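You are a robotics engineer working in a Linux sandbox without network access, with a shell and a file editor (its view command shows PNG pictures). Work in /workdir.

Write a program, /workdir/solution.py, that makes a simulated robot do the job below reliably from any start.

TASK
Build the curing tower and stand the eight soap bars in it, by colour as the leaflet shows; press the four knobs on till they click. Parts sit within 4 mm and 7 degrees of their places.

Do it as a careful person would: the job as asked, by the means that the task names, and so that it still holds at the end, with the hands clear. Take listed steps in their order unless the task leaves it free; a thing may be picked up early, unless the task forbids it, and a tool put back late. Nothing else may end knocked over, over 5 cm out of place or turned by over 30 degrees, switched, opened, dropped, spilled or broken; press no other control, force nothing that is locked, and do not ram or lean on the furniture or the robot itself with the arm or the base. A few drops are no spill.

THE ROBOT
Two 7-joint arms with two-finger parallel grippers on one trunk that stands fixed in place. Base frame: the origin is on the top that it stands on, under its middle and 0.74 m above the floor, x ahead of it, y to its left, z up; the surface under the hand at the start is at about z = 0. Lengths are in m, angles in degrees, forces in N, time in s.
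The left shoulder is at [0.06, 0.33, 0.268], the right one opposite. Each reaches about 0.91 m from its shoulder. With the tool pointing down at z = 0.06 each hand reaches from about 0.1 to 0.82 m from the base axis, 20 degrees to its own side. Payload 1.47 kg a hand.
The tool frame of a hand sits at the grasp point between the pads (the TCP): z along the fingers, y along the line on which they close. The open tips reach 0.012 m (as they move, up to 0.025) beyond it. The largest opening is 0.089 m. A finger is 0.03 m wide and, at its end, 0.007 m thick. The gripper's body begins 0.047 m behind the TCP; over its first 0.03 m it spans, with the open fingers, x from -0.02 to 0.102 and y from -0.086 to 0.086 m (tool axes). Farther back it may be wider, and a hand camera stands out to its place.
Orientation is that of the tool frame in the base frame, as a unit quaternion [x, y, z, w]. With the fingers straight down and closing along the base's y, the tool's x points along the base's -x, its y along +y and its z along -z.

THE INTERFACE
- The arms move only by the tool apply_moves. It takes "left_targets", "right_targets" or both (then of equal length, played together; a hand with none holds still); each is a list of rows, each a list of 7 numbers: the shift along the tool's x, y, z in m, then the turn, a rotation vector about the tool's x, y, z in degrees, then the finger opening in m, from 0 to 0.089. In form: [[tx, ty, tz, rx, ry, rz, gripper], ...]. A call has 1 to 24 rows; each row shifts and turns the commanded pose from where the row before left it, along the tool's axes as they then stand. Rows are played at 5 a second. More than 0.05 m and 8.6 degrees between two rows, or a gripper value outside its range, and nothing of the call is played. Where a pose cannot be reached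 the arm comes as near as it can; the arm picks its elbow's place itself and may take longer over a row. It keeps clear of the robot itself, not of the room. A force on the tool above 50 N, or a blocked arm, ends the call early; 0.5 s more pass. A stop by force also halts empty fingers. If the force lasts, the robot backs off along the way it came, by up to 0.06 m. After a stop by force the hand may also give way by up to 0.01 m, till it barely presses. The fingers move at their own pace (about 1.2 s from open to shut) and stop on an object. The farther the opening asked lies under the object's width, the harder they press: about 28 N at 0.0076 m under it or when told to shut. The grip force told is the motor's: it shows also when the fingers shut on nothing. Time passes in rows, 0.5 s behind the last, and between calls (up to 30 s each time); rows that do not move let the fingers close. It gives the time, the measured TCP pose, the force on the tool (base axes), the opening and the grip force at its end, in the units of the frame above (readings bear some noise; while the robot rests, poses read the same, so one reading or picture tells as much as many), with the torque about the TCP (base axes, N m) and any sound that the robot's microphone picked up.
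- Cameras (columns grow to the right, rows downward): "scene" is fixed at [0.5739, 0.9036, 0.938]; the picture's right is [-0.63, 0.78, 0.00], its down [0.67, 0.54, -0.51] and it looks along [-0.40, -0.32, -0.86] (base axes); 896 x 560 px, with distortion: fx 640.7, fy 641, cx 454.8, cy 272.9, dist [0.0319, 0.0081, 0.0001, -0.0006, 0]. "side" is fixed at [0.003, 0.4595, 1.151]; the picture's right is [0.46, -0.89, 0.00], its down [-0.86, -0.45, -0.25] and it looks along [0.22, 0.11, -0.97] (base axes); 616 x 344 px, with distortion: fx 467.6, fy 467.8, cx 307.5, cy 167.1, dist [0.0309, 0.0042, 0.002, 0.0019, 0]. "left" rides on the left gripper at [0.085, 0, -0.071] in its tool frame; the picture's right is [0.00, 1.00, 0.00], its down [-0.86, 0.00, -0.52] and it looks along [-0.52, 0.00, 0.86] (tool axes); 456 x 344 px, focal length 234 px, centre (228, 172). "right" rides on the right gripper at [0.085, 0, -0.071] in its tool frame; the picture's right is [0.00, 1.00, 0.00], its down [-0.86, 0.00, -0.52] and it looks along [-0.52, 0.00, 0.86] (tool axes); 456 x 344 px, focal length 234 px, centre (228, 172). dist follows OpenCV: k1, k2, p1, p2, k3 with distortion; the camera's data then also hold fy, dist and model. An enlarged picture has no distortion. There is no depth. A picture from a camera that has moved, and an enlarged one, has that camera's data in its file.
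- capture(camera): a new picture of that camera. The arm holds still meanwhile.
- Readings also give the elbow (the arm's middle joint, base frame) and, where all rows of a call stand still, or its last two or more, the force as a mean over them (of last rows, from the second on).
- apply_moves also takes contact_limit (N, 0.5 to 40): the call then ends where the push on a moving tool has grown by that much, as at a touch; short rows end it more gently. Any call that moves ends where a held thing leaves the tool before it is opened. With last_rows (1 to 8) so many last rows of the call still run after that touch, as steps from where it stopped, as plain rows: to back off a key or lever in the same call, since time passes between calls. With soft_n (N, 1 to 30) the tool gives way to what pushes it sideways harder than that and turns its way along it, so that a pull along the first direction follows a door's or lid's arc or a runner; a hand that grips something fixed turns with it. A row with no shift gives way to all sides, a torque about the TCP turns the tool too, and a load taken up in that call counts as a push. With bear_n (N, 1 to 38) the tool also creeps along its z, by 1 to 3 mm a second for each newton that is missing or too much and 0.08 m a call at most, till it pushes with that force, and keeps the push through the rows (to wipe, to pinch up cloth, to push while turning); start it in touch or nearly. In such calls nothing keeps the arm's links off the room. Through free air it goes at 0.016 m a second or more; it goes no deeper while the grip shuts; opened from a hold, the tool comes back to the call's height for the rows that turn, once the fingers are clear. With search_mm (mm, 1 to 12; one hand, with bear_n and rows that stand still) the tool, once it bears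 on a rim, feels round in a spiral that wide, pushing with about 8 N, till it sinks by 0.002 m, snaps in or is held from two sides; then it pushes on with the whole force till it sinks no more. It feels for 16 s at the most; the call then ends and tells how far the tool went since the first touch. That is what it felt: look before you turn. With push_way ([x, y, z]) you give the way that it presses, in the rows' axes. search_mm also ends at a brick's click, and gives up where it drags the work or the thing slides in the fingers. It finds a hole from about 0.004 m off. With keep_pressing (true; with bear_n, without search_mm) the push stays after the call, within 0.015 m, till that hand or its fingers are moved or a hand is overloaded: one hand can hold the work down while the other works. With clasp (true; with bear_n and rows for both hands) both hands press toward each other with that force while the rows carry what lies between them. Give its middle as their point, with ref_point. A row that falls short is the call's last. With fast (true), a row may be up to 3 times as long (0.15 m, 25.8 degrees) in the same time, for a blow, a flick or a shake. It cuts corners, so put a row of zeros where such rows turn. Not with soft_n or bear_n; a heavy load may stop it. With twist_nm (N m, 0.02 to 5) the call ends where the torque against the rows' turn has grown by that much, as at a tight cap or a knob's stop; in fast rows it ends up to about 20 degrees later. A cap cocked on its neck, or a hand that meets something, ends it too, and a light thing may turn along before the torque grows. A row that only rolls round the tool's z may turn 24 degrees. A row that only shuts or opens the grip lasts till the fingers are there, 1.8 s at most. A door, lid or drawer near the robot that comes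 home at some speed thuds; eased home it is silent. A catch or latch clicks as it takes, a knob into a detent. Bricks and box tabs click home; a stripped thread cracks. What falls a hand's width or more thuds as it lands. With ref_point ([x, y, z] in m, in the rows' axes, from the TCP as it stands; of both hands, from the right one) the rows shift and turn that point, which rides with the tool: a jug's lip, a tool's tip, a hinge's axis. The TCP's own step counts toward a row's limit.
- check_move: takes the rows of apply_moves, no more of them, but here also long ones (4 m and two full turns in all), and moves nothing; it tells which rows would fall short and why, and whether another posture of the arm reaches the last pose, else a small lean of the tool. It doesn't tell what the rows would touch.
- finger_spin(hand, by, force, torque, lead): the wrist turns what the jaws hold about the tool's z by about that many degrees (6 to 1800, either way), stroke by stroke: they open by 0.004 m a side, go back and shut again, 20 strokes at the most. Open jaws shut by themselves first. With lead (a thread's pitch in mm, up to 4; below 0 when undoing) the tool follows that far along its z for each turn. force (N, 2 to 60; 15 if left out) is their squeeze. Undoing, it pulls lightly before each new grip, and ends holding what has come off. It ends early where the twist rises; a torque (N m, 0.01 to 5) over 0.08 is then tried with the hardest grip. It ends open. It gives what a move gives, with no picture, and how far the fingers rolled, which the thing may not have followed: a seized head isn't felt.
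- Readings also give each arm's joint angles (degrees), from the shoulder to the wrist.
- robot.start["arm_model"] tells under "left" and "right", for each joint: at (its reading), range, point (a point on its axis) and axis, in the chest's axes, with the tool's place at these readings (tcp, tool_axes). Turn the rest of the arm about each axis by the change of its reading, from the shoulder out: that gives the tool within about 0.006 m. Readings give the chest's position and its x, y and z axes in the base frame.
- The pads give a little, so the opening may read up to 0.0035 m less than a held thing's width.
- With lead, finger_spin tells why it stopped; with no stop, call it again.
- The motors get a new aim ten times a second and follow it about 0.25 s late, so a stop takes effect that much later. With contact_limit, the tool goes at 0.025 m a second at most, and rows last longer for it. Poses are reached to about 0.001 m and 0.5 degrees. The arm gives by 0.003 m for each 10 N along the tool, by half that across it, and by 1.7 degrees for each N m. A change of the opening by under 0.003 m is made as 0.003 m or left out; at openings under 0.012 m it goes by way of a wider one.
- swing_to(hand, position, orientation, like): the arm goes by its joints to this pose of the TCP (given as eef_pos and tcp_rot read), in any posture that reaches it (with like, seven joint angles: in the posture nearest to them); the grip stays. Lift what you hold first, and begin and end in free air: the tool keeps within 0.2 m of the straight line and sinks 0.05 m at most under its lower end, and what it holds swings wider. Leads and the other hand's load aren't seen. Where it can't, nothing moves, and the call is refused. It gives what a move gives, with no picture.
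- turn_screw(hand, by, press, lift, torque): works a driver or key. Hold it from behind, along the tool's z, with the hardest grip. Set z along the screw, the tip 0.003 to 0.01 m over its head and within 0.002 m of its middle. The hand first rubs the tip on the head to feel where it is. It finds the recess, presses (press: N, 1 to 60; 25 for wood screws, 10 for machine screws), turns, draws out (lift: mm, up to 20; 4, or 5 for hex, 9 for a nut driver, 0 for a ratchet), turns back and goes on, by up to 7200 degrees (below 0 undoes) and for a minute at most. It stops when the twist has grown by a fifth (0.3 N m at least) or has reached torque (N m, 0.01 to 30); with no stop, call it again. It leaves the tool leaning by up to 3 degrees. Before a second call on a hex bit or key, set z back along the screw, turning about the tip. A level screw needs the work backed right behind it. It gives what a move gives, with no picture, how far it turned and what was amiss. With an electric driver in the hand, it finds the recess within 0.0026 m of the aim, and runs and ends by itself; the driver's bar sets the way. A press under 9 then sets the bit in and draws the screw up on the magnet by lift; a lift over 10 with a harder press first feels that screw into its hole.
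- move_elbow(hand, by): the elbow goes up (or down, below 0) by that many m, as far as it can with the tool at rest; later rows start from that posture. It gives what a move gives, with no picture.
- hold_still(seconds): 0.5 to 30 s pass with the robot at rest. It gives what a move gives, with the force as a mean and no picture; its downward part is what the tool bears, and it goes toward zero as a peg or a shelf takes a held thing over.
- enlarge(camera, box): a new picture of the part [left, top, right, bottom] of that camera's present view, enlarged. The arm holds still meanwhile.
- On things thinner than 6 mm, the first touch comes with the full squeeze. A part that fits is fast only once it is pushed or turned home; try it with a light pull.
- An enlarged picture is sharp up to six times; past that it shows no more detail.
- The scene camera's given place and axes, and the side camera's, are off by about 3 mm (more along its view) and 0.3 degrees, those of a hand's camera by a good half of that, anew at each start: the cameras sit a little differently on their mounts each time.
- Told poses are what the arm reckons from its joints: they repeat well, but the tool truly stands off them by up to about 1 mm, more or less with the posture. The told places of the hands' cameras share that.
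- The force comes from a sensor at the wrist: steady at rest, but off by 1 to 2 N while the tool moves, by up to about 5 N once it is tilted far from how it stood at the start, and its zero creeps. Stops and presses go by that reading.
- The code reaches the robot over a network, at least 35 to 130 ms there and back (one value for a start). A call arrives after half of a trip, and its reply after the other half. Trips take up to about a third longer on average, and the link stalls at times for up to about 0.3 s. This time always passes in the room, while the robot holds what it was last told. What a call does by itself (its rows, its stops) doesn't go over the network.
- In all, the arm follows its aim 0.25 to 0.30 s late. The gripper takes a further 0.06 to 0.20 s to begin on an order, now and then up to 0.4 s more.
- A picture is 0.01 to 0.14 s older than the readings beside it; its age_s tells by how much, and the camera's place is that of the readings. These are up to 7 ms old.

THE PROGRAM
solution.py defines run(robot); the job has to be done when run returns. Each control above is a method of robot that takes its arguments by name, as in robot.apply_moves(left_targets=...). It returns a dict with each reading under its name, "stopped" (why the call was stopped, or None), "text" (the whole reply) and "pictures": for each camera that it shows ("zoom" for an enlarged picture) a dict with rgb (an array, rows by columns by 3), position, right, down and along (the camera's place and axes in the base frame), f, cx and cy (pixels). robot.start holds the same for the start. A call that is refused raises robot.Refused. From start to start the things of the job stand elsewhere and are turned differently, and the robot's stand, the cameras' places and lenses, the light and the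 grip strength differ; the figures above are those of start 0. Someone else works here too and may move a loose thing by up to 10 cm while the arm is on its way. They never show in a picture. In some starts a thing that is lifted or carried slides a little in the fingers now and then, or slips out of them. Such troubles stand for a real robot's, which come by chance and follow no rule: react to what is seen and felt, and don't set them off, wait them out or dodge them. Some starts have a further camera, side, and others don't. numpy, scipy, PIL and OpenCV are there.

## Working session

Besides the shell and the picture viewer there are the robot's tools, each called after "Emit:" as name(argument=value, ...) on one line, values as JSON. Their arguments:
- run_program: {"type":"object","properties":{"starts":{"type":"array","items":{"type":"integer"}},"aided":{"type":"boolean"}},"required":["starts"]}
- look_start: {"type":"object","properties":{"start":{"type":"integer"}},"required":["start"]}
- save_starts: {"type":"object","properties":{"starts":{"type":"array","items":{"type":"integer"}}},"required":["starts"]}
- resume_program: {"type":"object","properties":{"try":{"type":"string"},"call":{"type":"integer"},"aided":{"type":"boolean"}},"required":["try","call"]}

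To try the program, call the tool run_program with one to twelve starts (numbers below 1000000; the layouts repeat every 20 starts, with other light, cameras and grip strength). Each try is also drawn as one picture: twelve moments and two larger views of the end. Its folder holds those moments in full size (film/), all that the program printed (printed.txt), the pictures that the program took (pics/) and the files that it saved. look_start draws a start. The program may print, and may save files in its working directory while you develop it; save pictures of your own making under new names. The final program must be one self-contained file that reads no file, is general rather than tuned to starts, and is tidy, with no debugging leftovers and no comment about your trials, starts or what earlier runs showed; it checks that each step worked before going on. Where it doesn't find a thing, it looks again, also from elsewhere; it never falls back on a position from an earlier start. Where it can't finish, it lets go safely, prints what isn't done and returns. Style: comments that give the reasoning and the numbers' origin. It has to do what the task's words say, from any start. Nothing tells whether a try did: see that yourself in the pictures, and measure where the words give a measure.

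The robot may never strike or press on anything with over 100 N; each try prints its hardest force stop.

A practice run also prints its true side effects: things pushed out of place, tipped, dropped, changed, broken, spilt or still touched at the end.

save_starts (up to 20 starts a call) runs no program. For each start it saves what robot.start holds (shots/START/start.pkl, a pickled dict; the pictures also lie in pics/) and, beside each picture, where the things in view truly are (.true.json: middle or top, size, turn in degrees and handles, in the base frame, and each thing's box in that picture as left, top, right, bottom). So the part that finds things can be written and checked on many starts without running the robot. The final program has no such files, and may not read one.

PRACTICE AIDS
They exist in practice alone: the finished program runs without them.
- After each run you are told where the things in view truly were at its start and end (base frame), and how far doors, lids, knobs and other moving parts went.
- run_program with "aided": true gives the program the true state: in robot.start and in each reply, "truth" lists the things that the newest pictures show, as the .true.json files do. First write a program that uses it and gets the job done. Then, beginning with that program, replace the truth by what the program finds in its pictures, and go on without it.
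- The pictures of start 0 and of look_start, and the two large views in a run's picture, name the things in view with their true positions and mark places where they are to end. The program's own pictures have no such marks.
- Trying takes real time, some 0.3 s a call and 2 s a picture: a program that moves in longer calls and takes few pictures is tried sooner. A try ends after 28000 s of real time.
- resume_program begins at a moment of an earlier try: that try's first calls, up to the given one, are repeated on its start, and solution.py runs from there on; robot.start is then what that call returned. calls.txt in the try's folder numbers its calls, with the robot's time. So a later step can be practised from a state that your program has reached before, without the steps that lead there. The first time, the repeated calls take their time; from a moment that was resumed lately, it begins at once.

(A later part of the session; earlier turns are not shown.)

```bash
cd /workdir; cat src/a_head.py src/b_geom.py src/c_shapes.py
```

```text
"""Builds the soap curing tower."""
import itertools
from collections import Counter
from contextlib import suppress
from dataclasses import dataclass
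from functools import lru_cache

import cv2
import numpy as np
from numpy.linalg import inv, norm
from scipy.spatial import ConvexHull, KDTree
from scipy.spatial.transform import Rotation

MM = 0.001
X, Y, Z = np.eye(3)
# ---------------------------------------------------------------- poses and solids
# A pose is a 4 x 4 matrix. Lengths are in m and angles in degrees, unless mm are named.

def shift(x=0.0, y=0.0, z=0.0):
    pose = np.eye(4)
    pose[:3, 3] = x, y, z
    return pose


def turn(axis, degrees=1.0):
    pose = np.eye(4)
    pose[:3, :3] = Rotation.from_rotvec(np.asarray(axis) * degrees, degrees=True).as_matrix()
    return pose


def about(point, motion):
    """The motion, with the point as its pivot."""
    return shift(*point) @ motion @ shift(*-point)


def carry(pose, points):
    """Points given in the frame of the pose (or of a stack of poses), in its parent's."""
    points = np.asarray(points)
    if points.ndim == 1:
        return pose[..., :3, :3] @ points + pose[..., :3, 3]
    return points @ np.swapaxes(pose[..., :3, :3], -1, -2) + pose[..., None, :3, 3]


def turn_of(pose):
    """The rotation vector of a pose."""
    return Rotation.from_matrix(pose[:3, :3]).as_rotvec(degrees=True)


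def angle(a, b):
    """The angle between unit vectors."""
    return np.degrees(np.arccos(np.clip(a @ b, -1, 1)))


def unit(vectors):
    return vectors / (norm(vectors, axis=-1, keepdims=True) + 1e-12)


def ramp(value, zero, one):
    return np.clip((value - zero) / (one - zero), 0, 1)


def lattice(*axes):
    return np.stack(np.meshgrid(*axes, indexing="ij"), -1).reshape(-1, len(axes))


def span(reach, step):
    """Values from -reach to reach, with 0 among them."""
    return np.arange(-int(reach / step), int(reach / step) + 1) * step


class Solid:
    """The convex hull of points given in mm: its corners, bounding planes and edges."""

    def __init__(self, points):
        points = np.asarray(points, float) * MM
        hull = ConvexHull(points)
        normals = hull.equations[:, :3]
        self.corners = points[hull.vertices]
        self.planes = np.unique(hull.equations.round(6), axis=0)
        # For each edge: its two ends and the normals of its two faces.
        self.edges = np.array([
            (*points[np.delete(hull.simplices[i], k)], normals[i], normals[j])
            for i, neighbours in enumerate(hull.neighbors) for k, j in enumerate(neighbours)
            if i < j and normals[i] @ normals[j] < 0.99999])

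    def skin(self, spacing):
        """Points spread over the surface."""
        spread = [np.linspace(a, b, 2 + int(norm(b - a) / spacing))
                  for a, b in self.edges[:, :2]]
        grid = lattice(*[np.linspace(a, b, 2 + int((b - a) / spacing))
                         for a, b in zip(self.corners.min(0), self.corners.max(0))])
        height = (grid @ self.planes[:, :3].T + self.planes[:, 3]).max(1)
        points = np.vstack([self.corners, *spread, grid[(height < 1e-5) & (height > -spacing / 2)]])
        return points[np.unique((points / spacing * 1.5).round(), axis=0, return_index=True)[1]]


def box(xs, ys, zs):
    return Solid(lattice(xs, ys, zs))


def lathe(profile, centre=(0, 0), sides=20):
    """A solid of revolution about z, from pairs of radius and height."""
    turns = np.arange(sides) * 2 * np.pi / sides
    return Solid([(centre[0] + r * np.cos(a), centre[1] + r * np.sin(a), z)
                  for r, z in profile for a in turns])


class Crowd:
    """Solids, each with its pose, for tests of distance and of the line of sight."""

    def __init__(self, members):
        self.planes = [(solid.planes @ inv(pose)).astype(np.float32) for solid, pose in members]
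        corners = [carry(pose, solid.corners) for solid, pose in members]
        self.lows = np.reshape([points.min(0) for points in corners], (-1, 3))
        self.highs = np.reshape([points.max(0) for points in corners], (-1, 3))

    def distance(self, points, far=0.1):
        """From each point to the nearest solid; near corners it errs on the small side."""
        flat = points.reshape(-1, 3).T.astype(np.float32, order="C")
        nearest = np.full(flat.shape[1], far, np.float32)
        lows, highs = np.float32(self.lows - far), np.float32(self.highs + far)
        for i in np.flatnonzero(((flat.max(1) > lows) & (flat.min(1) < highs)).all(1)):
            near = ((flat > lows[i, :, None]) & (flat < highs[i, :, None])).all(0)
            heights = self.planes[i][:, :3] @ flat[:, near] + self.planes[i][:, 3:]
            nearest[near] = np.minimum(nearest[near], heights.max(0))
        return nearest.reshape(points.shape[:-1])

    def hides(self, eye, points, margin=0.0):
        """Whether a solid, grown by the margin, is in the way from the eye to each point."""
        hidden = np.zeros(len(points), bool)
        rays = unit(points - eye)
        offsets = (self.lows + self.highs) / 2 - eye
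        radii = norm(self.highs - self.lows, axis=1) / 2 + margin
        passing = (offsets ** 2).sum(1)[:, None] - (offsets @ rays.T) ** 2 < radii[:, None] ** 2
        for i in np.flatnonzero(passing.any(1)):
            planes = self.planes[i]
            start = planes[:, :3] @ eye[:, None] + planes[:, 3:] - margin
            end = planes[:, :3] @ points[passing[i]].T + planes[:, 3:] - margin
            outside = start[:, 0] > 0
            if outside.any():
                crossing = start / np.where(start == end, 1e-9, start - end)
                enters = np.where(end[outside] < 0, crossing[outside], 2).max(0)
                leaves = np.where(end[~outside] > 0, crossing[~outside], 1).min(0, initial=1)
                hidden[passing[i]] |= enters < leaves
        return hidden
# ---------------------------------------------------------------- the kit
# Sizes are in mm, measured in close pictures. A part's origin is the middle of its foot.

class Shape:
    """What one kind of thing looks like, how it can lie, and where fingers can hold it.

    solids: its body. marks: dark patches on it. spins: how many turns about its z leave it
    the same. falls: turns that lay it down in other ways. holds: for each way to hold it,
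    the turn about z that brings y onto the closing line, the width along that line, and
    the x and z extents of the face that the pads touch.
    """

    def __init__(self, solids, marks=(), spins=2, falls=(), holds=()):
        self.solids, self.marks, self.holds = list(solids), list(marks), holds
        self.round = spins > 2
        self.spins = np.array([turn(Z, 360 * k / spins) for k in range(spins)])
        self.corners = np.vstack([solid.corners for solid in self.solids])
        self.centre = (self.corners.min(0) + self.corners.max(0)) / 2
        self.radius = norm(self.corners - self.centre, axis=1).max()
        self.body = Crowd([(solid, np.eye(4)) for solid in self.solids])
        self.edges = np.vstack([solid.edges for solid in self.solids + self.marks])
        self.is_mark = np.arange(len(self.edges)) >= sum(len(s.edges) for s in self.solids)
        self.skin = np.vstack([solid.skin(self.radius / 6) for solid in self.solids])
        # How it rests on a level top, upright first, with its centre over the origin.
        self.rests = [np.eye(4)] + [
            shift(*-carry(fall, self.centre)[:2], -carry(fall, self.corners)[:, 2].min()) @ fall
            for fall in falls]

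    def outline(self, eye, count):
        """Points along the outline as seen from the eye, the outward direction at each, and
        whether it belongs to a mark."""
        a, b, face, other_face = self.edges.transpose(1, 0, 2)
        sight = unit(a + b - 2 * eye)
        across = np.cross(b - a, sight)
        on_outline = (face * sight).sum(1) * (other_face * sight).sum(1) < 0
        length = norm(across, axis=1) * on_outline
        ends = np.cumsum(length)
        places = (np.arange(count) + 0.5) / count * ends[-1]
        edge = np.searchsorted(ends, places)
        points = b[edge] + (a - b)[edge] * ((ends[edge] - places) / length[edge])[:, None]
        outward = unit(across * (across * (face + other_face)).sum(1, keepdims=True) * 1e9)[edge]
        # Where one solid stands against another there is no outline.
        mark = self.is_mark[edge]
        keep = mark | ~self.body.hides(eye, eye + 2 * (points + 0.4 * MM * outward - eye))
        return points[keep], outward[keep], mark[keep]


def wave_of_soap(middle):
    """One of the three waves of a bar's top, with the bar under it."""
    along = np.linspace(-0.5, 0.5, 9)
    side = [(middle + 56 / 3 * t, z) for t in along for z in (0, 46 + 2 * np.cos(2 * np.pi * t))]
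    return Solid([(x, y, z) for x in (-11, 11) for y, z in side])


POST_PLACES = [(u, v) for u in (-108, 108) for v in (-31, 31)]
BASE = Shape([box((-126, 126), (-48, 48), (4, 24)),
              box((-126, -90), (-48, 48), (4, 34)), box((90, 126), (-48, 48), (4, 34))],
             marks=[lathe([(10.5, 33.2), (10.5, 33.3)], place) for place in POST_PLACES])
HANDLE = box((-5, 5), (-24, 24), (16, 38))
SHELF = Shape([box((-126, 126), (-48, 48), (0, 16))],
              marks=[HANDLE] + [lathe([(5.5, 15.4), (5.5, 15.5)], place) for place in POST_PLACES],
              holds=[(90, 10, (-24, 24), (16, 38))])
SOAP = Shape([wave_of_soap(middle) for middle in (-56 / 3, 0, 56 / 3)],
             falls=[turn(Y, 90), turn(X, 90), turn(X, 180)],
             holds=[(90, 22, (-28, 28), (0, 46)), (0, 56, (-11, 11), (0, 44))])
POST = Shape([lathe([(10, 0), (10, 92)]), lathe([(5, 92), (5, 118.5), (3.8, 120)])],
             spins=24, falls=[turn(Y, 90)], holds=[(0, 20, (-3, 3), (0, 92))])
KNOB = Shape([lathe([(11.3, 0), (11.3, 15), (9.6, 19.8), (6, 23)])],
             spins=24, falls=[turn(Y, 90), turn(X, 180)], holds=[(0, 22.3, (-3, 3), (0, 16))])

TOWER = Shape([box((-126, 126), (-48, 48), (0, 143))])

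# The posts come standing in a rack, 6 mm above the table. The leaflet leans back by 30 degrees.
RACK = Shape([box((-108, 108), (-26, 26), (0, 23))])
IN_RACK = shift(z=0.006)
LEAFLET = Shape([Solid([(x + thick, y, z) for x, z in ((0, 0), (150, 262))
                        for y in (-210, 210) for thick in (0, 3)])], spins=1)


# ---------------------------------------------------------------- the hand
OPEN = 0.089
# The camera in the tool frame, as the interface gives it: right, down, along, position.
CAMERA_MOUNT = np.array([[0, -0.8557, -0.5175, 0.085], [1, 0, 0, 0],
                         [0, -0.5175, 0.8557, -0.071], [0, 0, 0, 1]])
PALM = [Solid([(x * side, y, z) for x, z in ((21, -47), (36, -75), (36, -150))
               for side in (-1, 1) for y in (-50, 50)]),
        box((-56, -32), (-18, 18), (-123, -86)),
        Solid(np.vstack([lattice((75, 108), (-16, 16), (-104, -66)),
                         lattice((35,), (-10, 10), (-135, -119))]))]


def fingertip(opening):
    """How far the tips lie beyond the TCP: the fingers swing on links of 55 mm."""
    return np.sqrt(0.055 ** 2 - (opening / 2 - 0.0082) ** 2) - 0.030


@lru_cache(None)
def fingers(opening_mm):
    """For each finger: its plate, the rib on its back, and its links."""
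    half, tip = opening_mm / 2, fingertip(opening_mm * MM) / MM
    links = [(15, half + 2, tip - 40), (15, half + 18, tip - 44), (15, 15, -47), (15, 32, -47),
             (7, 57 + 0.68 * half, tip - 66), (7, 57 + 0.68 * half, -75)]
    return [solid for side in (-1, 1) for solid in (
        box((-15, 15), side * np.array([half, half + 7.5]), (tip - 40, tip)),
        box((-9, 9), side * np.array([half, half + 14]), (tip - 45, tip - 8)),
        Solid([(x * face, y * side, z) for face in (-1, 1) for x, y, z in links]))]


def finger_end(side, inner, outer, half_width, tip):
    return Solid([(x * face, y * side, z) for face in (-1, 1) for y in (inner, outer) for x, z in (
        (half_width, -25), (half_width, tip - 1.2), (half_width - 1.2, tip))])


# The ends of the open fingers, plate and pad, more exactly: the camera is gauged by them.
OPEN_FINGERS = Shape([finger_end(side, *sizes) for side in (-1, 1)
                      for sizes in ((46.9, 51.9, 15, 11.5), (44.4, 46.9, 14, 10.5))])
```

```bash
cd /workdir; cat src/d_vision.py
```

```text
# ---------------------------------------------------------------- seeing
# A thing is found by laying its shape's outline over the pictures: first a coarse search on
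# maps of its colour, then a least-squares fit to the edges.

# Colours are logs of ratios to the grey table, so that shade and colour cast drop out.
# For each: hue, tolerance of hue, and the saturations where it begins and is complete.
COLOURS = {"wood": (4, 12, 0.15, 0.25), "brown": (-13, 24, 0.08, 0.17),
           "yellow": (22, 10, 0.2, 0.55), "green": (90, 32, 0.09, 0.2),
           "purple": (-114, 27, 0.14, 0.25), "pink": (-57, 26, 0.16, 0.26)}


def sample(image, pixels):
    rows = pixels.reshape(-1, pixels.shape[-2], 2).astype(np.float32)
    values = cv2.remap(image, rows, None, cv2.INTER_LINEAR, borderMode=cv2.BORDER_CONSTANT)
    return values.reshape(pixels.shape[:-1] + image.shape[2:])


class View:
    """A hand camera's picture, with the camera's pose and the pixels that count."""

    def __init__(self, picture, pose, grey):
        self.pose, self.eye, self.focal = pose, pose[:3, 3], picture["f"]
        self.middle = np.array([picture["cx"], picture["cy"]]) - 0.5
        self.rgb = cv2.GaussianBlur(picture["rgb"].astype(np.float32), (0, 0), 0.7)
        red, green, blue = np.log(self.rgb / np.float32(grey) + 0.04).transpose(2, 0, 1)
        warm, cool = red - blue, (2 * green - red - blue) / np.float32(np.sqrt(3))
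        self.light = (red + green + blue) / 3
        self.hue, self.saturation = np.degrees(np.arctan2(cool, warm)), np.hypot(warm, cool)
        self.valid = np.pad(np.ones(np.subtract(self.light.shape, 4), np.float32), 2)
        self.half, self.maps = np.array(self.light.shape[::-1]) / 2, {}

    def project(self, points):
        local = (points - self.eye) @ self.pose[:3, :3]
        return local[..., :2] / np.maximum(local[..., 2:], 1e-3) * self.focal + self.middle

    def pixel_size(self, point):
        return max((point - self.eye) @ self.pose[:3, 2], 0.02) / self.focal

    def blank(self, solids, pose):
        """Leaves out the pixels that these solids cover."""
        for solid in solids:
            hull = cv2.convexHull(self.project(carry(pose, solid.corners)).round().astype(np.int32))
            cv2.fillConvexPoly(self.valid, hull, 0)
            cv2.polylines(self.valid, [hull], True, 0, 5)

    def blank_balls(self, centres, radii):
        for centre, radius in zip(centres, radii):
            if (centre - self.eye) @ self.pose[:3, 2] > 1.5 * radius:
                cv2.circle(self.valid, self.project(centre).astype(int).tolist(),
                           int(radius / self.pixel_size(centre)), 0, -1)

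    def likeness(self, colour):
        """For each pixel, how well it agrees with the colour."""
        if colour not in self.maps:
            if colour == "black":
                like = ramp(self.light, -0.5, -1.2)
            elif colour == "grey":
                like = ramp(self.saturation, 0.26, 0.16) * ramp(self.light, -1.2, -0.9)
            elif colour == "white":
                # White has the table's hue; it is only lighter than the table beside it.
                like = (self.light - 3 * np.maximum(self.saturation - 0.2, 0)) / 0.2
            else:
                hue, tolerance, begins, complete = COLOURS[colour]
                off = abs((self.hue - hue + 180) % 360 - 180) / tolerance
                # Deep shade beside wood takes on a little of its hue.
                tint = 0.2 * np.maximum(-0.3 - self.light, 0) * (colour == "wood")
                like = ramp(off, 1.4, 0.8) * ramp(self.saturation - tint, begins, complete)
                if colour == "brown":
                    like *= ramp(self.light, -0.25, -0.5)
            self.maps[colour] = like.astype(np.float32)
        return self.maps[colour]

    def contrast(self, colour, inner, outer):
        """How well pairs of pixels show the colour's border, and whether each pair counts."""
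        if colour == "any":
            inside, outside = sample(self.rgb, inner) + 8, sample(self.rgb, outer) + 8
            step = ramp(norm(np.log(inside / outside), axis=-1), 0.1, 0.35)
            return step, sample(self.valid, inner) * sample(self.valid, outer)
        like = self.likeness("wood" if colour == "mark" else colour)
        step = np.clip(sample(like, inner) - sample(like, outer), -1, 1)
        if colour == "mark":
            # Within a mark it is darker than the wood round it, or it is not wood.
            darker = (sample(self.light, outer) - sample(self.light, inner)) / 0.3
            step = np.clip(np.maximum(darker, -step), 0, 1) * sample(like, outer)
        if colour == "white":
            # Its shaded side is darker than the table.
            step = np.maximum(step, -0.6 * step) * sample(self.likeness("grey"), inner)
        return step, sample(self.valid, inner) * sample(self.valid, outer)

    def edge_near(self, colour, pixels, normal, reach):
        """Along each normal, the offset of the likeliest border and how sure it is."""
        offsets = span(reach + 0.5, 0.5)
        line, across = pixels[:, None] + offsets[:, None] * normal[:, None], normal[:, None]
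        slope = norm(sample(self.rgb, line + across / 2) - sample(self.rgb, line - across / 2),
                     axis=2)
        step, counts = self.contrast(colour, line - 1.6 * across, line + 1.6 * across)
        before, here, after = slope[:, :-2], slope[:, 1:-1], slope[:, 2:]
        sure = (np.maximum(step, 0) * counts)[:, 1:-1] * here / (here + 4)
        sure *= (here > before) & (here >= after)
        best = np.arange(len(pixels)), (sure / (1 + (offsets[1:-1] / reach) ** 2)).argmax(1)
        # The top of a parabola through the peak.
        fine = (before - after)[best] / np.minimum((before - 2 * here + after)[best], -1e-6) / 4
        return offsets[1:-1][best[1]] + np.clip(fine, -0.25, 0.25), sure[best]


@dataclass(eq=False)
class Thing:
    shape: Shape
    colour: str
    pose: np.ndarray = None

    @property
    def centre(self):
        return carry(self.pose, self.shape.centre)

    @property
    def members(self):
        return [(solid, self.pose) for solid in self.shape.solids + self.shape.marks[:1]]


def crowd_of(things):
    return Crowd([member for thing in things for member in thing.members])


class Matcher:
    """Fits a thing to some views, heeding the other things that are in the way. Riders are
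    those of the others that move with it; their outlines count too."""

    def __init__(self, thing, views, others=(), riders=()):
        self.shape, self.views = thing.shape, views
        self.pieces = []
        for piece in (thing, *riders):
            rest = [other for other in (thing, *others) if other is not piece]
            self.pieces.append((
                piece, np.eye(4) if piece is thing else inv(thing.pose) @ piece.pose, crowd_of(rest),
                crowd_of(other for other in rest if other.colour == piece.colour)))

    def outlines(self, pose, count, occlusion=True):
        """The visible stretches of outline: view, colour, points, outward, a pixel's size."""
        for view, (piece, offset, others, alike) in itertools.product(self.views, self.pieces):
            shape, placed = piece.shape, pose @ offset
            centre = carry(placed, shape.centre)
            pixel = view.pixel_size(centre)
            if norm(view.project(centre) - view.half) > 300 + shape.radius / pixel:
                continue
            points, outward, mark = shape.outline(carry(inv(placed), view.eye),
                                                  int(count * shape.radius / self.shape.radius))
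            points, outward = carry(placed, points), outward @ placed[:3, :3].T
            seen = np.ones(len(points), bool)
            if occlusion:
                # A border is lost behind another thing, and before one of the same colour.
                sight = unit(points - view.eye)
                seen = ~(others.hides(view.eye, points - 4 * MM * sight, MM)
                         | alike.hides(view.eye, points + 2 * pixel * outward + 0.2 * sight) & ~mark)
            for colour, chosen in ((piece.colour, seen & ~mark), ("mark", seen & mark)):
                if chosen.any():
                    yield view, colour, points[chosen], outward[chosen], pixel

    def scores(self, pose, shifts=np.zeros((1, 3)), slack=0.0, count=150):
        """For each shift of the pose, the share of the outline that the pictures show."""
        shown, tested = np.zeros(len(shifts)), np.zeros(len(shifts))
        for view, colour, points, outward, pixel in self.outlines(pose, count, not slack):
            moved, side = points + shifts[:, None], outward * max(slack, 1.6 * pixel)
            step, counts = view.contrast(colour, view.project(moved - side),
                                         view.project(moved + side))
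            shown += (step * counts).sum(1)
            tested += counts.sum(1)
        # A pose that shows only a scrap of the outline proves little.
        return shown / np.maximum(tested, 0.3 * count)

    def share_in_view(self, pose):
        """How much of the outline the pictures could show, at best."""
        seen = sum(sample(view.valid, view.project(points)).sum()
                   for view, _, points, *_ in self.outlines(pose, 100))
        return seen / max(1, sum(len(points) for _, _, points, *_ in self.outlines(pose, 100, False)))

    def fit(self, pose, axes, spread, reach):
        """Gauss-Newton on the edges. spread: how far the pose may be off, along the axes
        (mm) and about them (degrees). reach: how far off an edge is looked for at first."""
        guess, motion = pose, np.zeros(6)
        pivot, prior = carry(pose, self.shape.centre), np.diag(1 / np.square(spread))
        if self.shape.round:
            # A turn about its own axis does not show, and is left as it is.
            prior[3:, 3:] += 100 * np.outer(axes @ pose[:3, 2], axes @ pose[:3, 2])
        for reach in reach * np.array([1, 0.7, 0.4, 0.2, 0.1, 0.0]):
            rows, gaps, weights = [np.zeros((0, 6))], [[]], [[]]
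            for view, colour, points, outward, pixel in self.outlines(pose, 200):
                pixels = view.project(points)
                along = view.project(points + 1e-4 * np.cross(outward, unit(points - view.eye)))
                normal = unit((along - pixels)[:, ::-1] * (1, -1))
                normal *= np.sign((normal * (view.project(points + 1e-4 * outward) - pixels))
                                  .sum(1, keepdims=True))
                gap, weight = view.edge_near(colour, pixels, normal, max(2.0, reach / pixel))
                flows = [np.broadcast_to(axis * MM, points.shape) for axis in axes] + [
                    np.cross(axis, points - pivot) * np.radians(1) for axis in axes]
                rows.append(np.stack([((view.project(points + 0.01 * flow) - pixels) * normal)
                                      .sum(1) * 100 for flow in flows], 1))
                gaps.append(gap)
                weights.append(weight)
            rows, gaps, weights = np.vstack(rows), np.hstack(gaps), np.hstack(weights)
            step = np.zeros(6)
            for scale in (4, 2, 1, 0.7):
                # Edges count less the farther they lie from the fit. Neighbours share their
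                # errors, so each is taken to be good to only 2 pixels.
                share = weights / (1 + ((gaps - rows @ step) / scale) ** 2) / 2 ** 2
                step = np.linalg.solve(rows.T * share @ rows + prior,
                                       rows.T * share @ gaps - prior @ motion)
            motion += step
            pose = shift(*motion[:3] @ axes * MM) @ about(pivot, turn(motion[3:] @ axes)) @ guess
        return pose

    def locate(self, guesses, axes, spread, reach, swing):
        """Searches within reach along the first two axes and within swing about the third.
        Gives the best pose and its score."""
        step = max(reach / 7, 1.5 * MM)
        shifts = lattice(span(reach, step), span(reach, step)) @ axes[:2]
        found = []
        for guess in guesses:
            spins_freely = self.shape.round and abs(guess[:3, 2] @ axes[2]) > 0.99
            turns = [0] if spins_freely else span(swing, np.degrees(1.5 * step / self.shape.radius))
            for degrees in turns:
                pose = about(carry(guess, self.shape.centre), turn(axes[2], degrees)) @ guess
                scores = self.scores(pose, shifts, step, 60)
                found.append((scores.max(), shift(*shifts[scores.argmax()]) @ pose))
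        found.sort(key=lambda entry: -entry[0])
        poses = [self.fit(pose, axes, spread, 2 * step) for score, pose in found[:2 * len(guesses)]]
        scores = [self.scores(pose)[0] for pose in poses]
        return poses[np.argmax(scores)], max(scores)

    def follow(self, pose, axes, spread, searches):
        """Fits a thing that is most likely about where it is expected. Each search, of a
        reach and a swing, moves it farther only if the pictures are clearly for that."""
        best = self.fit(pose, axes, spread, 0.003)
        score = self.scores(best)[0]
        for reach, swing in searches:
            if score < 0.75:
                other, its_score = self.locate([pose], axes, np.multiply(spread, 3), reach, swing)
                if its_score > score + 0.1:
                    best, score = other, its_score
        return best, score
```

```bash
cd /workdir; cat src/e_table.py src/f_body.py
```

```text
# ---------------------------------------------------------------- the work place
SHOULDERS = {"left": np.array([0.06, 0.33, 0.268]), "right": np.array([0.06, -0.33, 0.268])}
# Fixed to the robot: each arm's column with its flange and plugs, and the camera mast.
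COLUMN = Shape([lathe([(47, 0), (47, 200)]), lathe([(66, 0), (66, 16)]),
                box((-85, -40), (-35, 35), (10, 70))])
MAST = Shape([lathe([(54, 0), (54, 30), (36, 75)]), box((-132, 76), (-28, 28), (70, 108)),
              Solid(np.vstack([lattice((-20, 20), (-19, 19), (100,)),
                               lattice((-220, -180), (-19, 19), (900,))]))])

CELL = 0.003
PLAN_X, PLAN_Y = np.arange(-0.1, 0.56, CELL), np.arange(-0.28, 0.95, CELL)
PLAN = lattice(PLAN_X, PLAN_Y, [0.0]).reshape(len(PLAN_X), len(PLAN_Y), 3)
# Things that are no part of the job (cake slices, racks) are at most this high.
CLUTTER_HEIGHT = 0.06
# How far a thing that rests on a level top may be off: along, then about x, y and z.
RESTING = (10, 10, 0.5, 0.2, 0.2, 10)
UPRIGHT = np.eye(3)


def cell_of(points):
    """Column and row in the plan."""
    return (points[..., 1::-1] - (PLAN_Y[0], PLAN_X[0])) / CELL


def footprint(shape, pose, size):
    """A picture of the shape from above, in cells, with its centre in the middle."""
    picture = np.zeros((2 * size + 1, 2 * size + 1), np.uint8)
    corners = (carry(pose, shape.corners) - carry(pose, shape.centre))[:, 1::-1] / CELL + size
    cv2.fillConvexPoly(picture, cv2.convexHull((corners * 16).astype(np.int32)), 1, shift=4)
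    return picture


def disc(radius):
    return cv2.getStructuringElement(cv2.MORPH_ELLIPSE, (2 * round(radius / CELL) + 1,) * 2)


def top_view(views, colour, heights, in_the_way):
    """The views' mean likeness to the colour on level planes, and where there is any."""
    total, count = np.zeros((2,) + PLAN.shape[:2], np.float32)
    for view in views:
        coarse = PLAN[1::3, 1::3] + np.mean(heights) * Z
        hidden = in_the_way.hides(view.eye, coarse.reshape(-1, 3), 3 * MM)
        shown = cv2.resize(np.float32(~hidden.reshape(coarse.shape[:2])), PLAN.shape[1::-1])
        for height in heights:
            pixels = view.project(PLAN + height * Z)
            seen = sample(view.valid, pixels) * shown > 0.99
            total += seen * np.clip(sample(view.likeness(colour), pixels), -2, 3)
            count += seen
    return total / np.maximum(count, 1), count > 0


def mean_under(window, values, seen):
    """The mean of what is seen in a sliding window; less where little of it is seen."""
    window, seen = np.float32(window / window.sum()), np.float32(seen)
    return cv2.filter2D(values * seen, -1, window) / np.maximum(cv2.filter2D(seen, -1, window), 0.7)


def likely_places(thing, rest, views, in_the_way, region):
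    """Poses at which a patch of the thing's colour has about its footprint, best first."""
    shape = thing.shape
    heights = carry(rest, shape.corners)[:, 2]
    like, seen = top_view(views, thing.colour, np.linspace(heights.min(), heights.max(), 5)[1:4],
                          in_the_way)
    size = int(shape.radius / CELL) + 5
    upright = abs(rest[2, 2]) > 0.99
    yaws = np.arange(0, 1 if upright and shape.round else 180 if upright else 360,
                     np.degrees(0.012 / shape.radius))
    fits = []
    for yaw in yaws:
        inside = footprint(shape, turn(Z, yaw) @ rest, size)
        around = cv2.dilate(inside, disc(0.012)) - inside
        fits.append(mean_under(inside, like, seen) - mean_under(around, like, seen))
    best, yaw_index = np.max(fits, 0) * region, np.argmax(fits, 0)
    if thing.colour == "white":
        # White stands out against any colour; only a white patch on grey can be a knob.
        best *= ramp(mean_under(disc(0.02), *top_view(views, "grey", [0.012], in_the_way)), 0.6, 0.9)
    peaks = np.argwhere((best > 0.2) & (best == cv2.dilate(best, disc(0.012))))
    return [(best[i, j], shift(*PLAN[i, j]) @ turn(Z, yaws[yaw_index[i, j]]) @ rest)
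            for i, j in sorted(peaks, key=lambda peak: -best[tuple(peak)])]


class Table:
    """What is known of the work place: the parts, and all that the arms must keep off."""

    def __init__(self):
        self.fixtures = [Thing(COLUMN, "white", shift(*s[:2])) for s in SHOULDERS.values()]
        self.fixtures.append(Thing(MAST, "black", np.eye(4)))
        self.parts, self.mistaken, self.rack = [], [], None
        self.lost_at = SHOULDERS["left"]
        self.top = PLAN[..., 0] > -0.08
        self.to_clutter = np.zeros(PLAN.shape[:2], np.float32)
        # Until the table has been seen, the arms stay above all that may stand on it.
        self.no_go = [box((-100, 700), (-900, 1000), (0, 140)),
                      box((430, 700), (-900, 1000), (0, 275))]

    def others(self, *left_out):
        return [thing for thing in self.fixtures + self.parts if thing not in left_out]

    def obstacles(self, *left_out):
        return Crowd([member for thing in self.others(*left_out) for member in thing.members]
                     + [(solid, np.eye(4)) for solid in self.no_go])

    def lose(self, part):
        self.parts.remove(part)
        self.lost_at = part.centre

    def find_leaflet(self, views):
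        """The leaflet stands at the far side; the tub and another leaflet are right of it."""
        leaflet = Thing(LEAFLET, "white")
        matcher = Matcher(leaflet, views, self.fixtures)
        leaflet.pose, score = max((matcher.locate([shift(0.5, y)], UPRIGHT, RESTING, 0.1, 35)
                                   for y in (0.2, 0.35, 0.5, 0.65)), key=lambda found: found[1])
        self.no_go = self.no_go[1:]
        if score > 0.55:
            self.fixtures.append(leaflet)
            right_end = carry(leaflet.pose, -0.21 * Y)[1] / MM
            self.no_go = [box((480, 700), (-900, right_end), (0, 200)),
                          box((490, 700), (-900, right_end - 150), (0, 275))]

    def find_edge(self, views):
        """The table ends on the left at the first line that is nowhere grey."""
        grey, seen = top_view(views, "grey", [0.0], crowd_of(self.fixtures))
        gaps = (PLAN_Y > 0.5) & (np.percentile(np.where(seen, grey, 0), 90, axis=0) < 0.75)
        self.top &= PLAN_Y < PLAN_Y[gaps].min(initial=1.0)

    def find_rack(self):
        """The rack lies along the posts, if they all stand in one row."""
        feet = np.array([part.pose[:2, 3] for part in self.parts if part.shape is POST])
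        if len(feet) == 4 and not self.rack:
            _, spread, axes = np.linalg.svd(feet - feet.mean(0))
            if spread[0] < 0.13 and spread[1] < 0.01:
                yaw = np.degrees(np.arctan2(axes[0, 1], axes[0, 0]))
                self.rack = Thing(RACK, "wood", shift(*feet.mean(0)) @ turn(Z, yaw))
                self.fixtures.append(self.rack)

    def find_clutter(self, views):
        """Clutter is what is neither a part nor bare table."""
        grey, seen = top_view(views, "grey", [0.0], crowd_of(self.others()))
        clutter = seen & self.top & (grey < 0.45) & (self.to_clutter == 0)
        clutter = cv2.morphologyEx(np.uint8(clutter), cv2.MORPH_OPEN, disc(CELL))
        self.to_clutter = cv2.distanceTransform(1 - clutter, cv2.DIST_L2, 5) * CELL

    def find(self, shape, colour, views, rests, most):
        """Takes up the likeliest things of this kind that are not known yet."""
        thing, known, guesses = Thing(shape, colour), crowd_of(self.others()), []
        bare = self.top & (self.obstacles().distance(PLAN + 0.012 * Z) > 0.01)
        for rest in rests:
            region = bare
            if rest is IN_RACK and self.rack:
                region = crowd_of([self.rack]).distance(PLAN + 0.012 * Z) < 0
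            guesses += likely_places(thing, rest, views, known, region)
        guesses.sort(key=lambda guess: -guess[0])
        matcher = Matcher(thing, views, self.others())
        found = [matcher.locate([pose], UPRIGHT, RESTING, 0.012, 10)
                 for _, pose in guesses[:most + 3 * len(rests)]]
        for pose, score in sorted(found, key=lambda entry: -entry[1]):
            thing = Thing(shape, colour, pose)
            is_new = (crowd_of(self.parts).distance(thing.centre) > 0.006
                      and all(norm(thing.centre - place) > 0.01 for place in self.mistaken))
            if most and is_new and score > (0.6 if shape is KNOB else 0.44):
                print(f"found {colour} {thing.centre.round(3)} up {pose[2, 2]:.1f} score {score:.2f}") #DEBUG
                self.parts.append(thing)
                most -= 1

    def free_places(self):
        """A few places with much bare table round them, at the left arm's ease."""
        room = np.minimum(self.obstacles().distance(PLAN + 0.012 * Z), self.to_clutter)
        room = np.minimum(room, PLAN_Y[self.top.any(0)].max() - PLAN[..., 1])
        worth = room - 0.3 * abs(norm((PLAN - SHOULDERS["left"])[..., :2], axis=2) - 0.3)
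        worth[(PLAN[..., 0] < 0.03) | (room < 0.05)] = -1
        for _ in range(3):
            if worth.max() > -1:
                place = PLAN[np.unravel_index(worth.argmax(), worth.shape)]
                worth[norm(PLAN - place, axis=2) < 0.1] = -1
                yield place
# ---------------------------------------------------------------- the arms' geometry
# From the arm model in robot.start: the joints turn about z and y by turns, and the left
# arm's readings mirror the right one's. Shoulder to elbow, elbow to wrist, wrist to TCP:
UPPER_ARM, FOREARM, HAND = np.array([[0.0525, 0, 0.293], [-0.0775, 0, 0.3425], [-0.076, 0, 0.247]])
MIRROR = {"left": np.array([-1, 1, -1, 1, -1, 1, -1]), "right": np.ones(7)}
LOWEST, HIGHEST = np.array([[-175, -116, -175, -3, -175, -95, -175],
                            [175, 118, 175, 181, 175, 178, 175]])
HALF_TURN = np.diag([-1.0, -1, 1])
# Balls that fill the left arm as pictures show it: link, place in its frame, radius (mm).
BALLS = np.array([
    [0, 0, 0, -75, 48], [0, 0, 0, 0, 52], [1, 0, -70, 0, 52], [1, 0, -75, 60, 48],
    [1, 0, -60, 120, 50], [1, 0, 0, 125, 50], [1, 0, 0, 175, 48], [2, -40, 0, -70, 48],
    [2, 0, 0, 0, 52], [3, 0, 70, 0, 52], [3, -35, 65, 50, 48], [3, -70, 40, 85, 46],
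    [3, -78, 0, 100, 46], [3, -78, 0, 160, 44], [4, 0, 10, -140, 40], [4, 0, 50, -95, 36],
    [4, 0, 65, -45, 36], [4, 0, 60, 0, 40], [5, 0, 0, 0, 46], [5, -40, 0, 0, 42],
    [5, -76, 0, 0, 42], [5, -76, 0, 50, 42], [5, -76, 0, 85, 42]])
LINK_OF_BALL, BALL_RADII = BALLS[:, 0], BALLS[:, 4] * MM


def rotations(axis, radians):
    """Rotation matrices about one axis, for an array of angles."""
    cross, radians = np.cross(np.eye(3), axis), np.asarray(radians)[..., None, None]
    return np.eye(3) + np.sin(radians) * cross + (1 - np.cos(radians)) * (cross @ cross)


def forward(side, joints):
    """The tool's pose and the balls' centres, for one posture or for a stack of them."""
    angles = np.moveaxis(np.radians(joints) * MIRROR[side], -1, 0)
    axes = list(itertools.accumulate(map(rotations, (Z, Y, Z, Y, Z, Y, Z), angles), np.matmul))
    elbow = SHOULDERS[side] + axes[2] @ UPPER_ARM
    wrist = elbow + axes[3] @ FOREARM
    origins = SHOULDERS[side], SHOULDERS[side], elbow, elbow, wrist, wrist
    tool = np.tile(np.eye(4), elbow.shape[:-1] + (1, 1))
    tool[..., :3, :3], tool[..., :3, 3] = axes[6] @ HALF_TURN, wrist + axes[5] @ HAND
    places = BALLS[:, 1:4] * (MM, -MM * MIRROR[side][0], MM)
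    return tool, np.stack([origins[link] + axes[link] @ place
                           for link, place in zip(LINK_OF_BALL, places)], -2)


def postures(side, tool):
    """All postures that give the tool's pose, in closed form for each angle of joint 7."""
    q7 = np.radians(np.arange(-172, 173, 2.0))
    link6 = tool[:3, :3] @ HALF_TURN @ rotations(Z, -q7)
    to_wrist = tool[:3, 3] - link6 @ HAND - SHOULDERS[side]
    with np.errstate(invalid="ignore"):
        q4 = np.arccos(((to_wrist ** 2).sum(1) - UPPER_ARM @ UPPER_ARM - FOREARM @ FOREARM)
                       / (2 * norm(UPPER_ARM) * norm(FOREARM)))
        q4 += np.arctan2(*UPPER_ARM[::2]) - np.arctan2(*FOREARM[::2])
        # The line from shoulder to wrist, seen from links 4 and 6, fixes joints 5 and 6.
        from4 = UPPER_ARM @ rotations(Y, q4) + FOREARM
        from6 = np.einsum("nji,nj->ni", link6, to_wrist)
        spread = np.arccos(from4[:, 2] / np.hypot(from6[:, 0], from6[:, 2]))
    found = []
    for wrist_way, way in itertools.product((1, -1), repeat=2):
        q6 = np.arctan2(-from6[:, 0], from6[:, 2]) + wrist_way * spread
        from5 = np.einsum("nij,nj->ni", rotations(Y, q6), from6)
        q5 = np.arctan2(from4[:, 1], from4[:, 0]) - np.arctan2(from5[:, 1], from5[:, 0])
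        link3 = link6 @ rotations(Y, -q6) @ rotations(Z, -q5) @ rotations(Y, -q4)
        found.append(np.c_[np.arctan2(way * link3[:, 1, 2], way * link3[:, 0, 2]),
                           way * np.arccos(np.clip(link3[:, 2, 2], -1, 1)),
                           np.arctan2(way * link3[:, 2, 1], -way * link3[:, 2, 0]), q4, q5, q6, q7])
    joints = (np.degrees(np.vstack(found)) * MIRROR[side] + 180) % 360 - 180
    return joints[((joints > LOWEST + 3) & (joints < HIGHEST - 3)).all(1)]


def strain(joints):
    """How awkward a posture is: elbow out of the upright plane, a joint near its end."""
    near_end = ramp(np.minimum(joints - LOWEST, HIGHEST - joints), 20, 0).sum(-1)
    return np.radians(joints) ** 2 @ (0.02, 0.02, 0.6, 0, 0.2, 0, 0.02) + near_end


@lru_cache(None)
def hand_skin(opening_mm):
    """Points all over the hand, and a finer set on the fingers alone."""
    coarse = np.vstack([solid.skin(0.028) for solid in PALM + fingers(opening_mm)])
    fine = np.vstack([solid.skin(0.008) for solid in fingers(opening_mm)])
    return coarse, fine[fine[:, 2] > -0.035]


def self_clearance(tools, balls, hand):
    """For each posture, how near the wrist and the hand come to the links before them."""
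    to_hand = norm(carry(tools, hand)[:, :, None] - balls[:, None, LINK_OF_BALL <= 3], axis=-1)
    low, far = LINK_OF_BALL <= 1, LINK_OF_BALL >= 4
    to_wrist = norm(balls[:, far, None] - balls[:, None, low], axis=-1) - BALL_RADII[far, None]
    return np.minimum((to_hand - BALL_RADII[LINK_OF_BALL <= 3]).min((1, 2)),
                      (to_wrist - BALL_RADII[low]).min((1, 2)))
```

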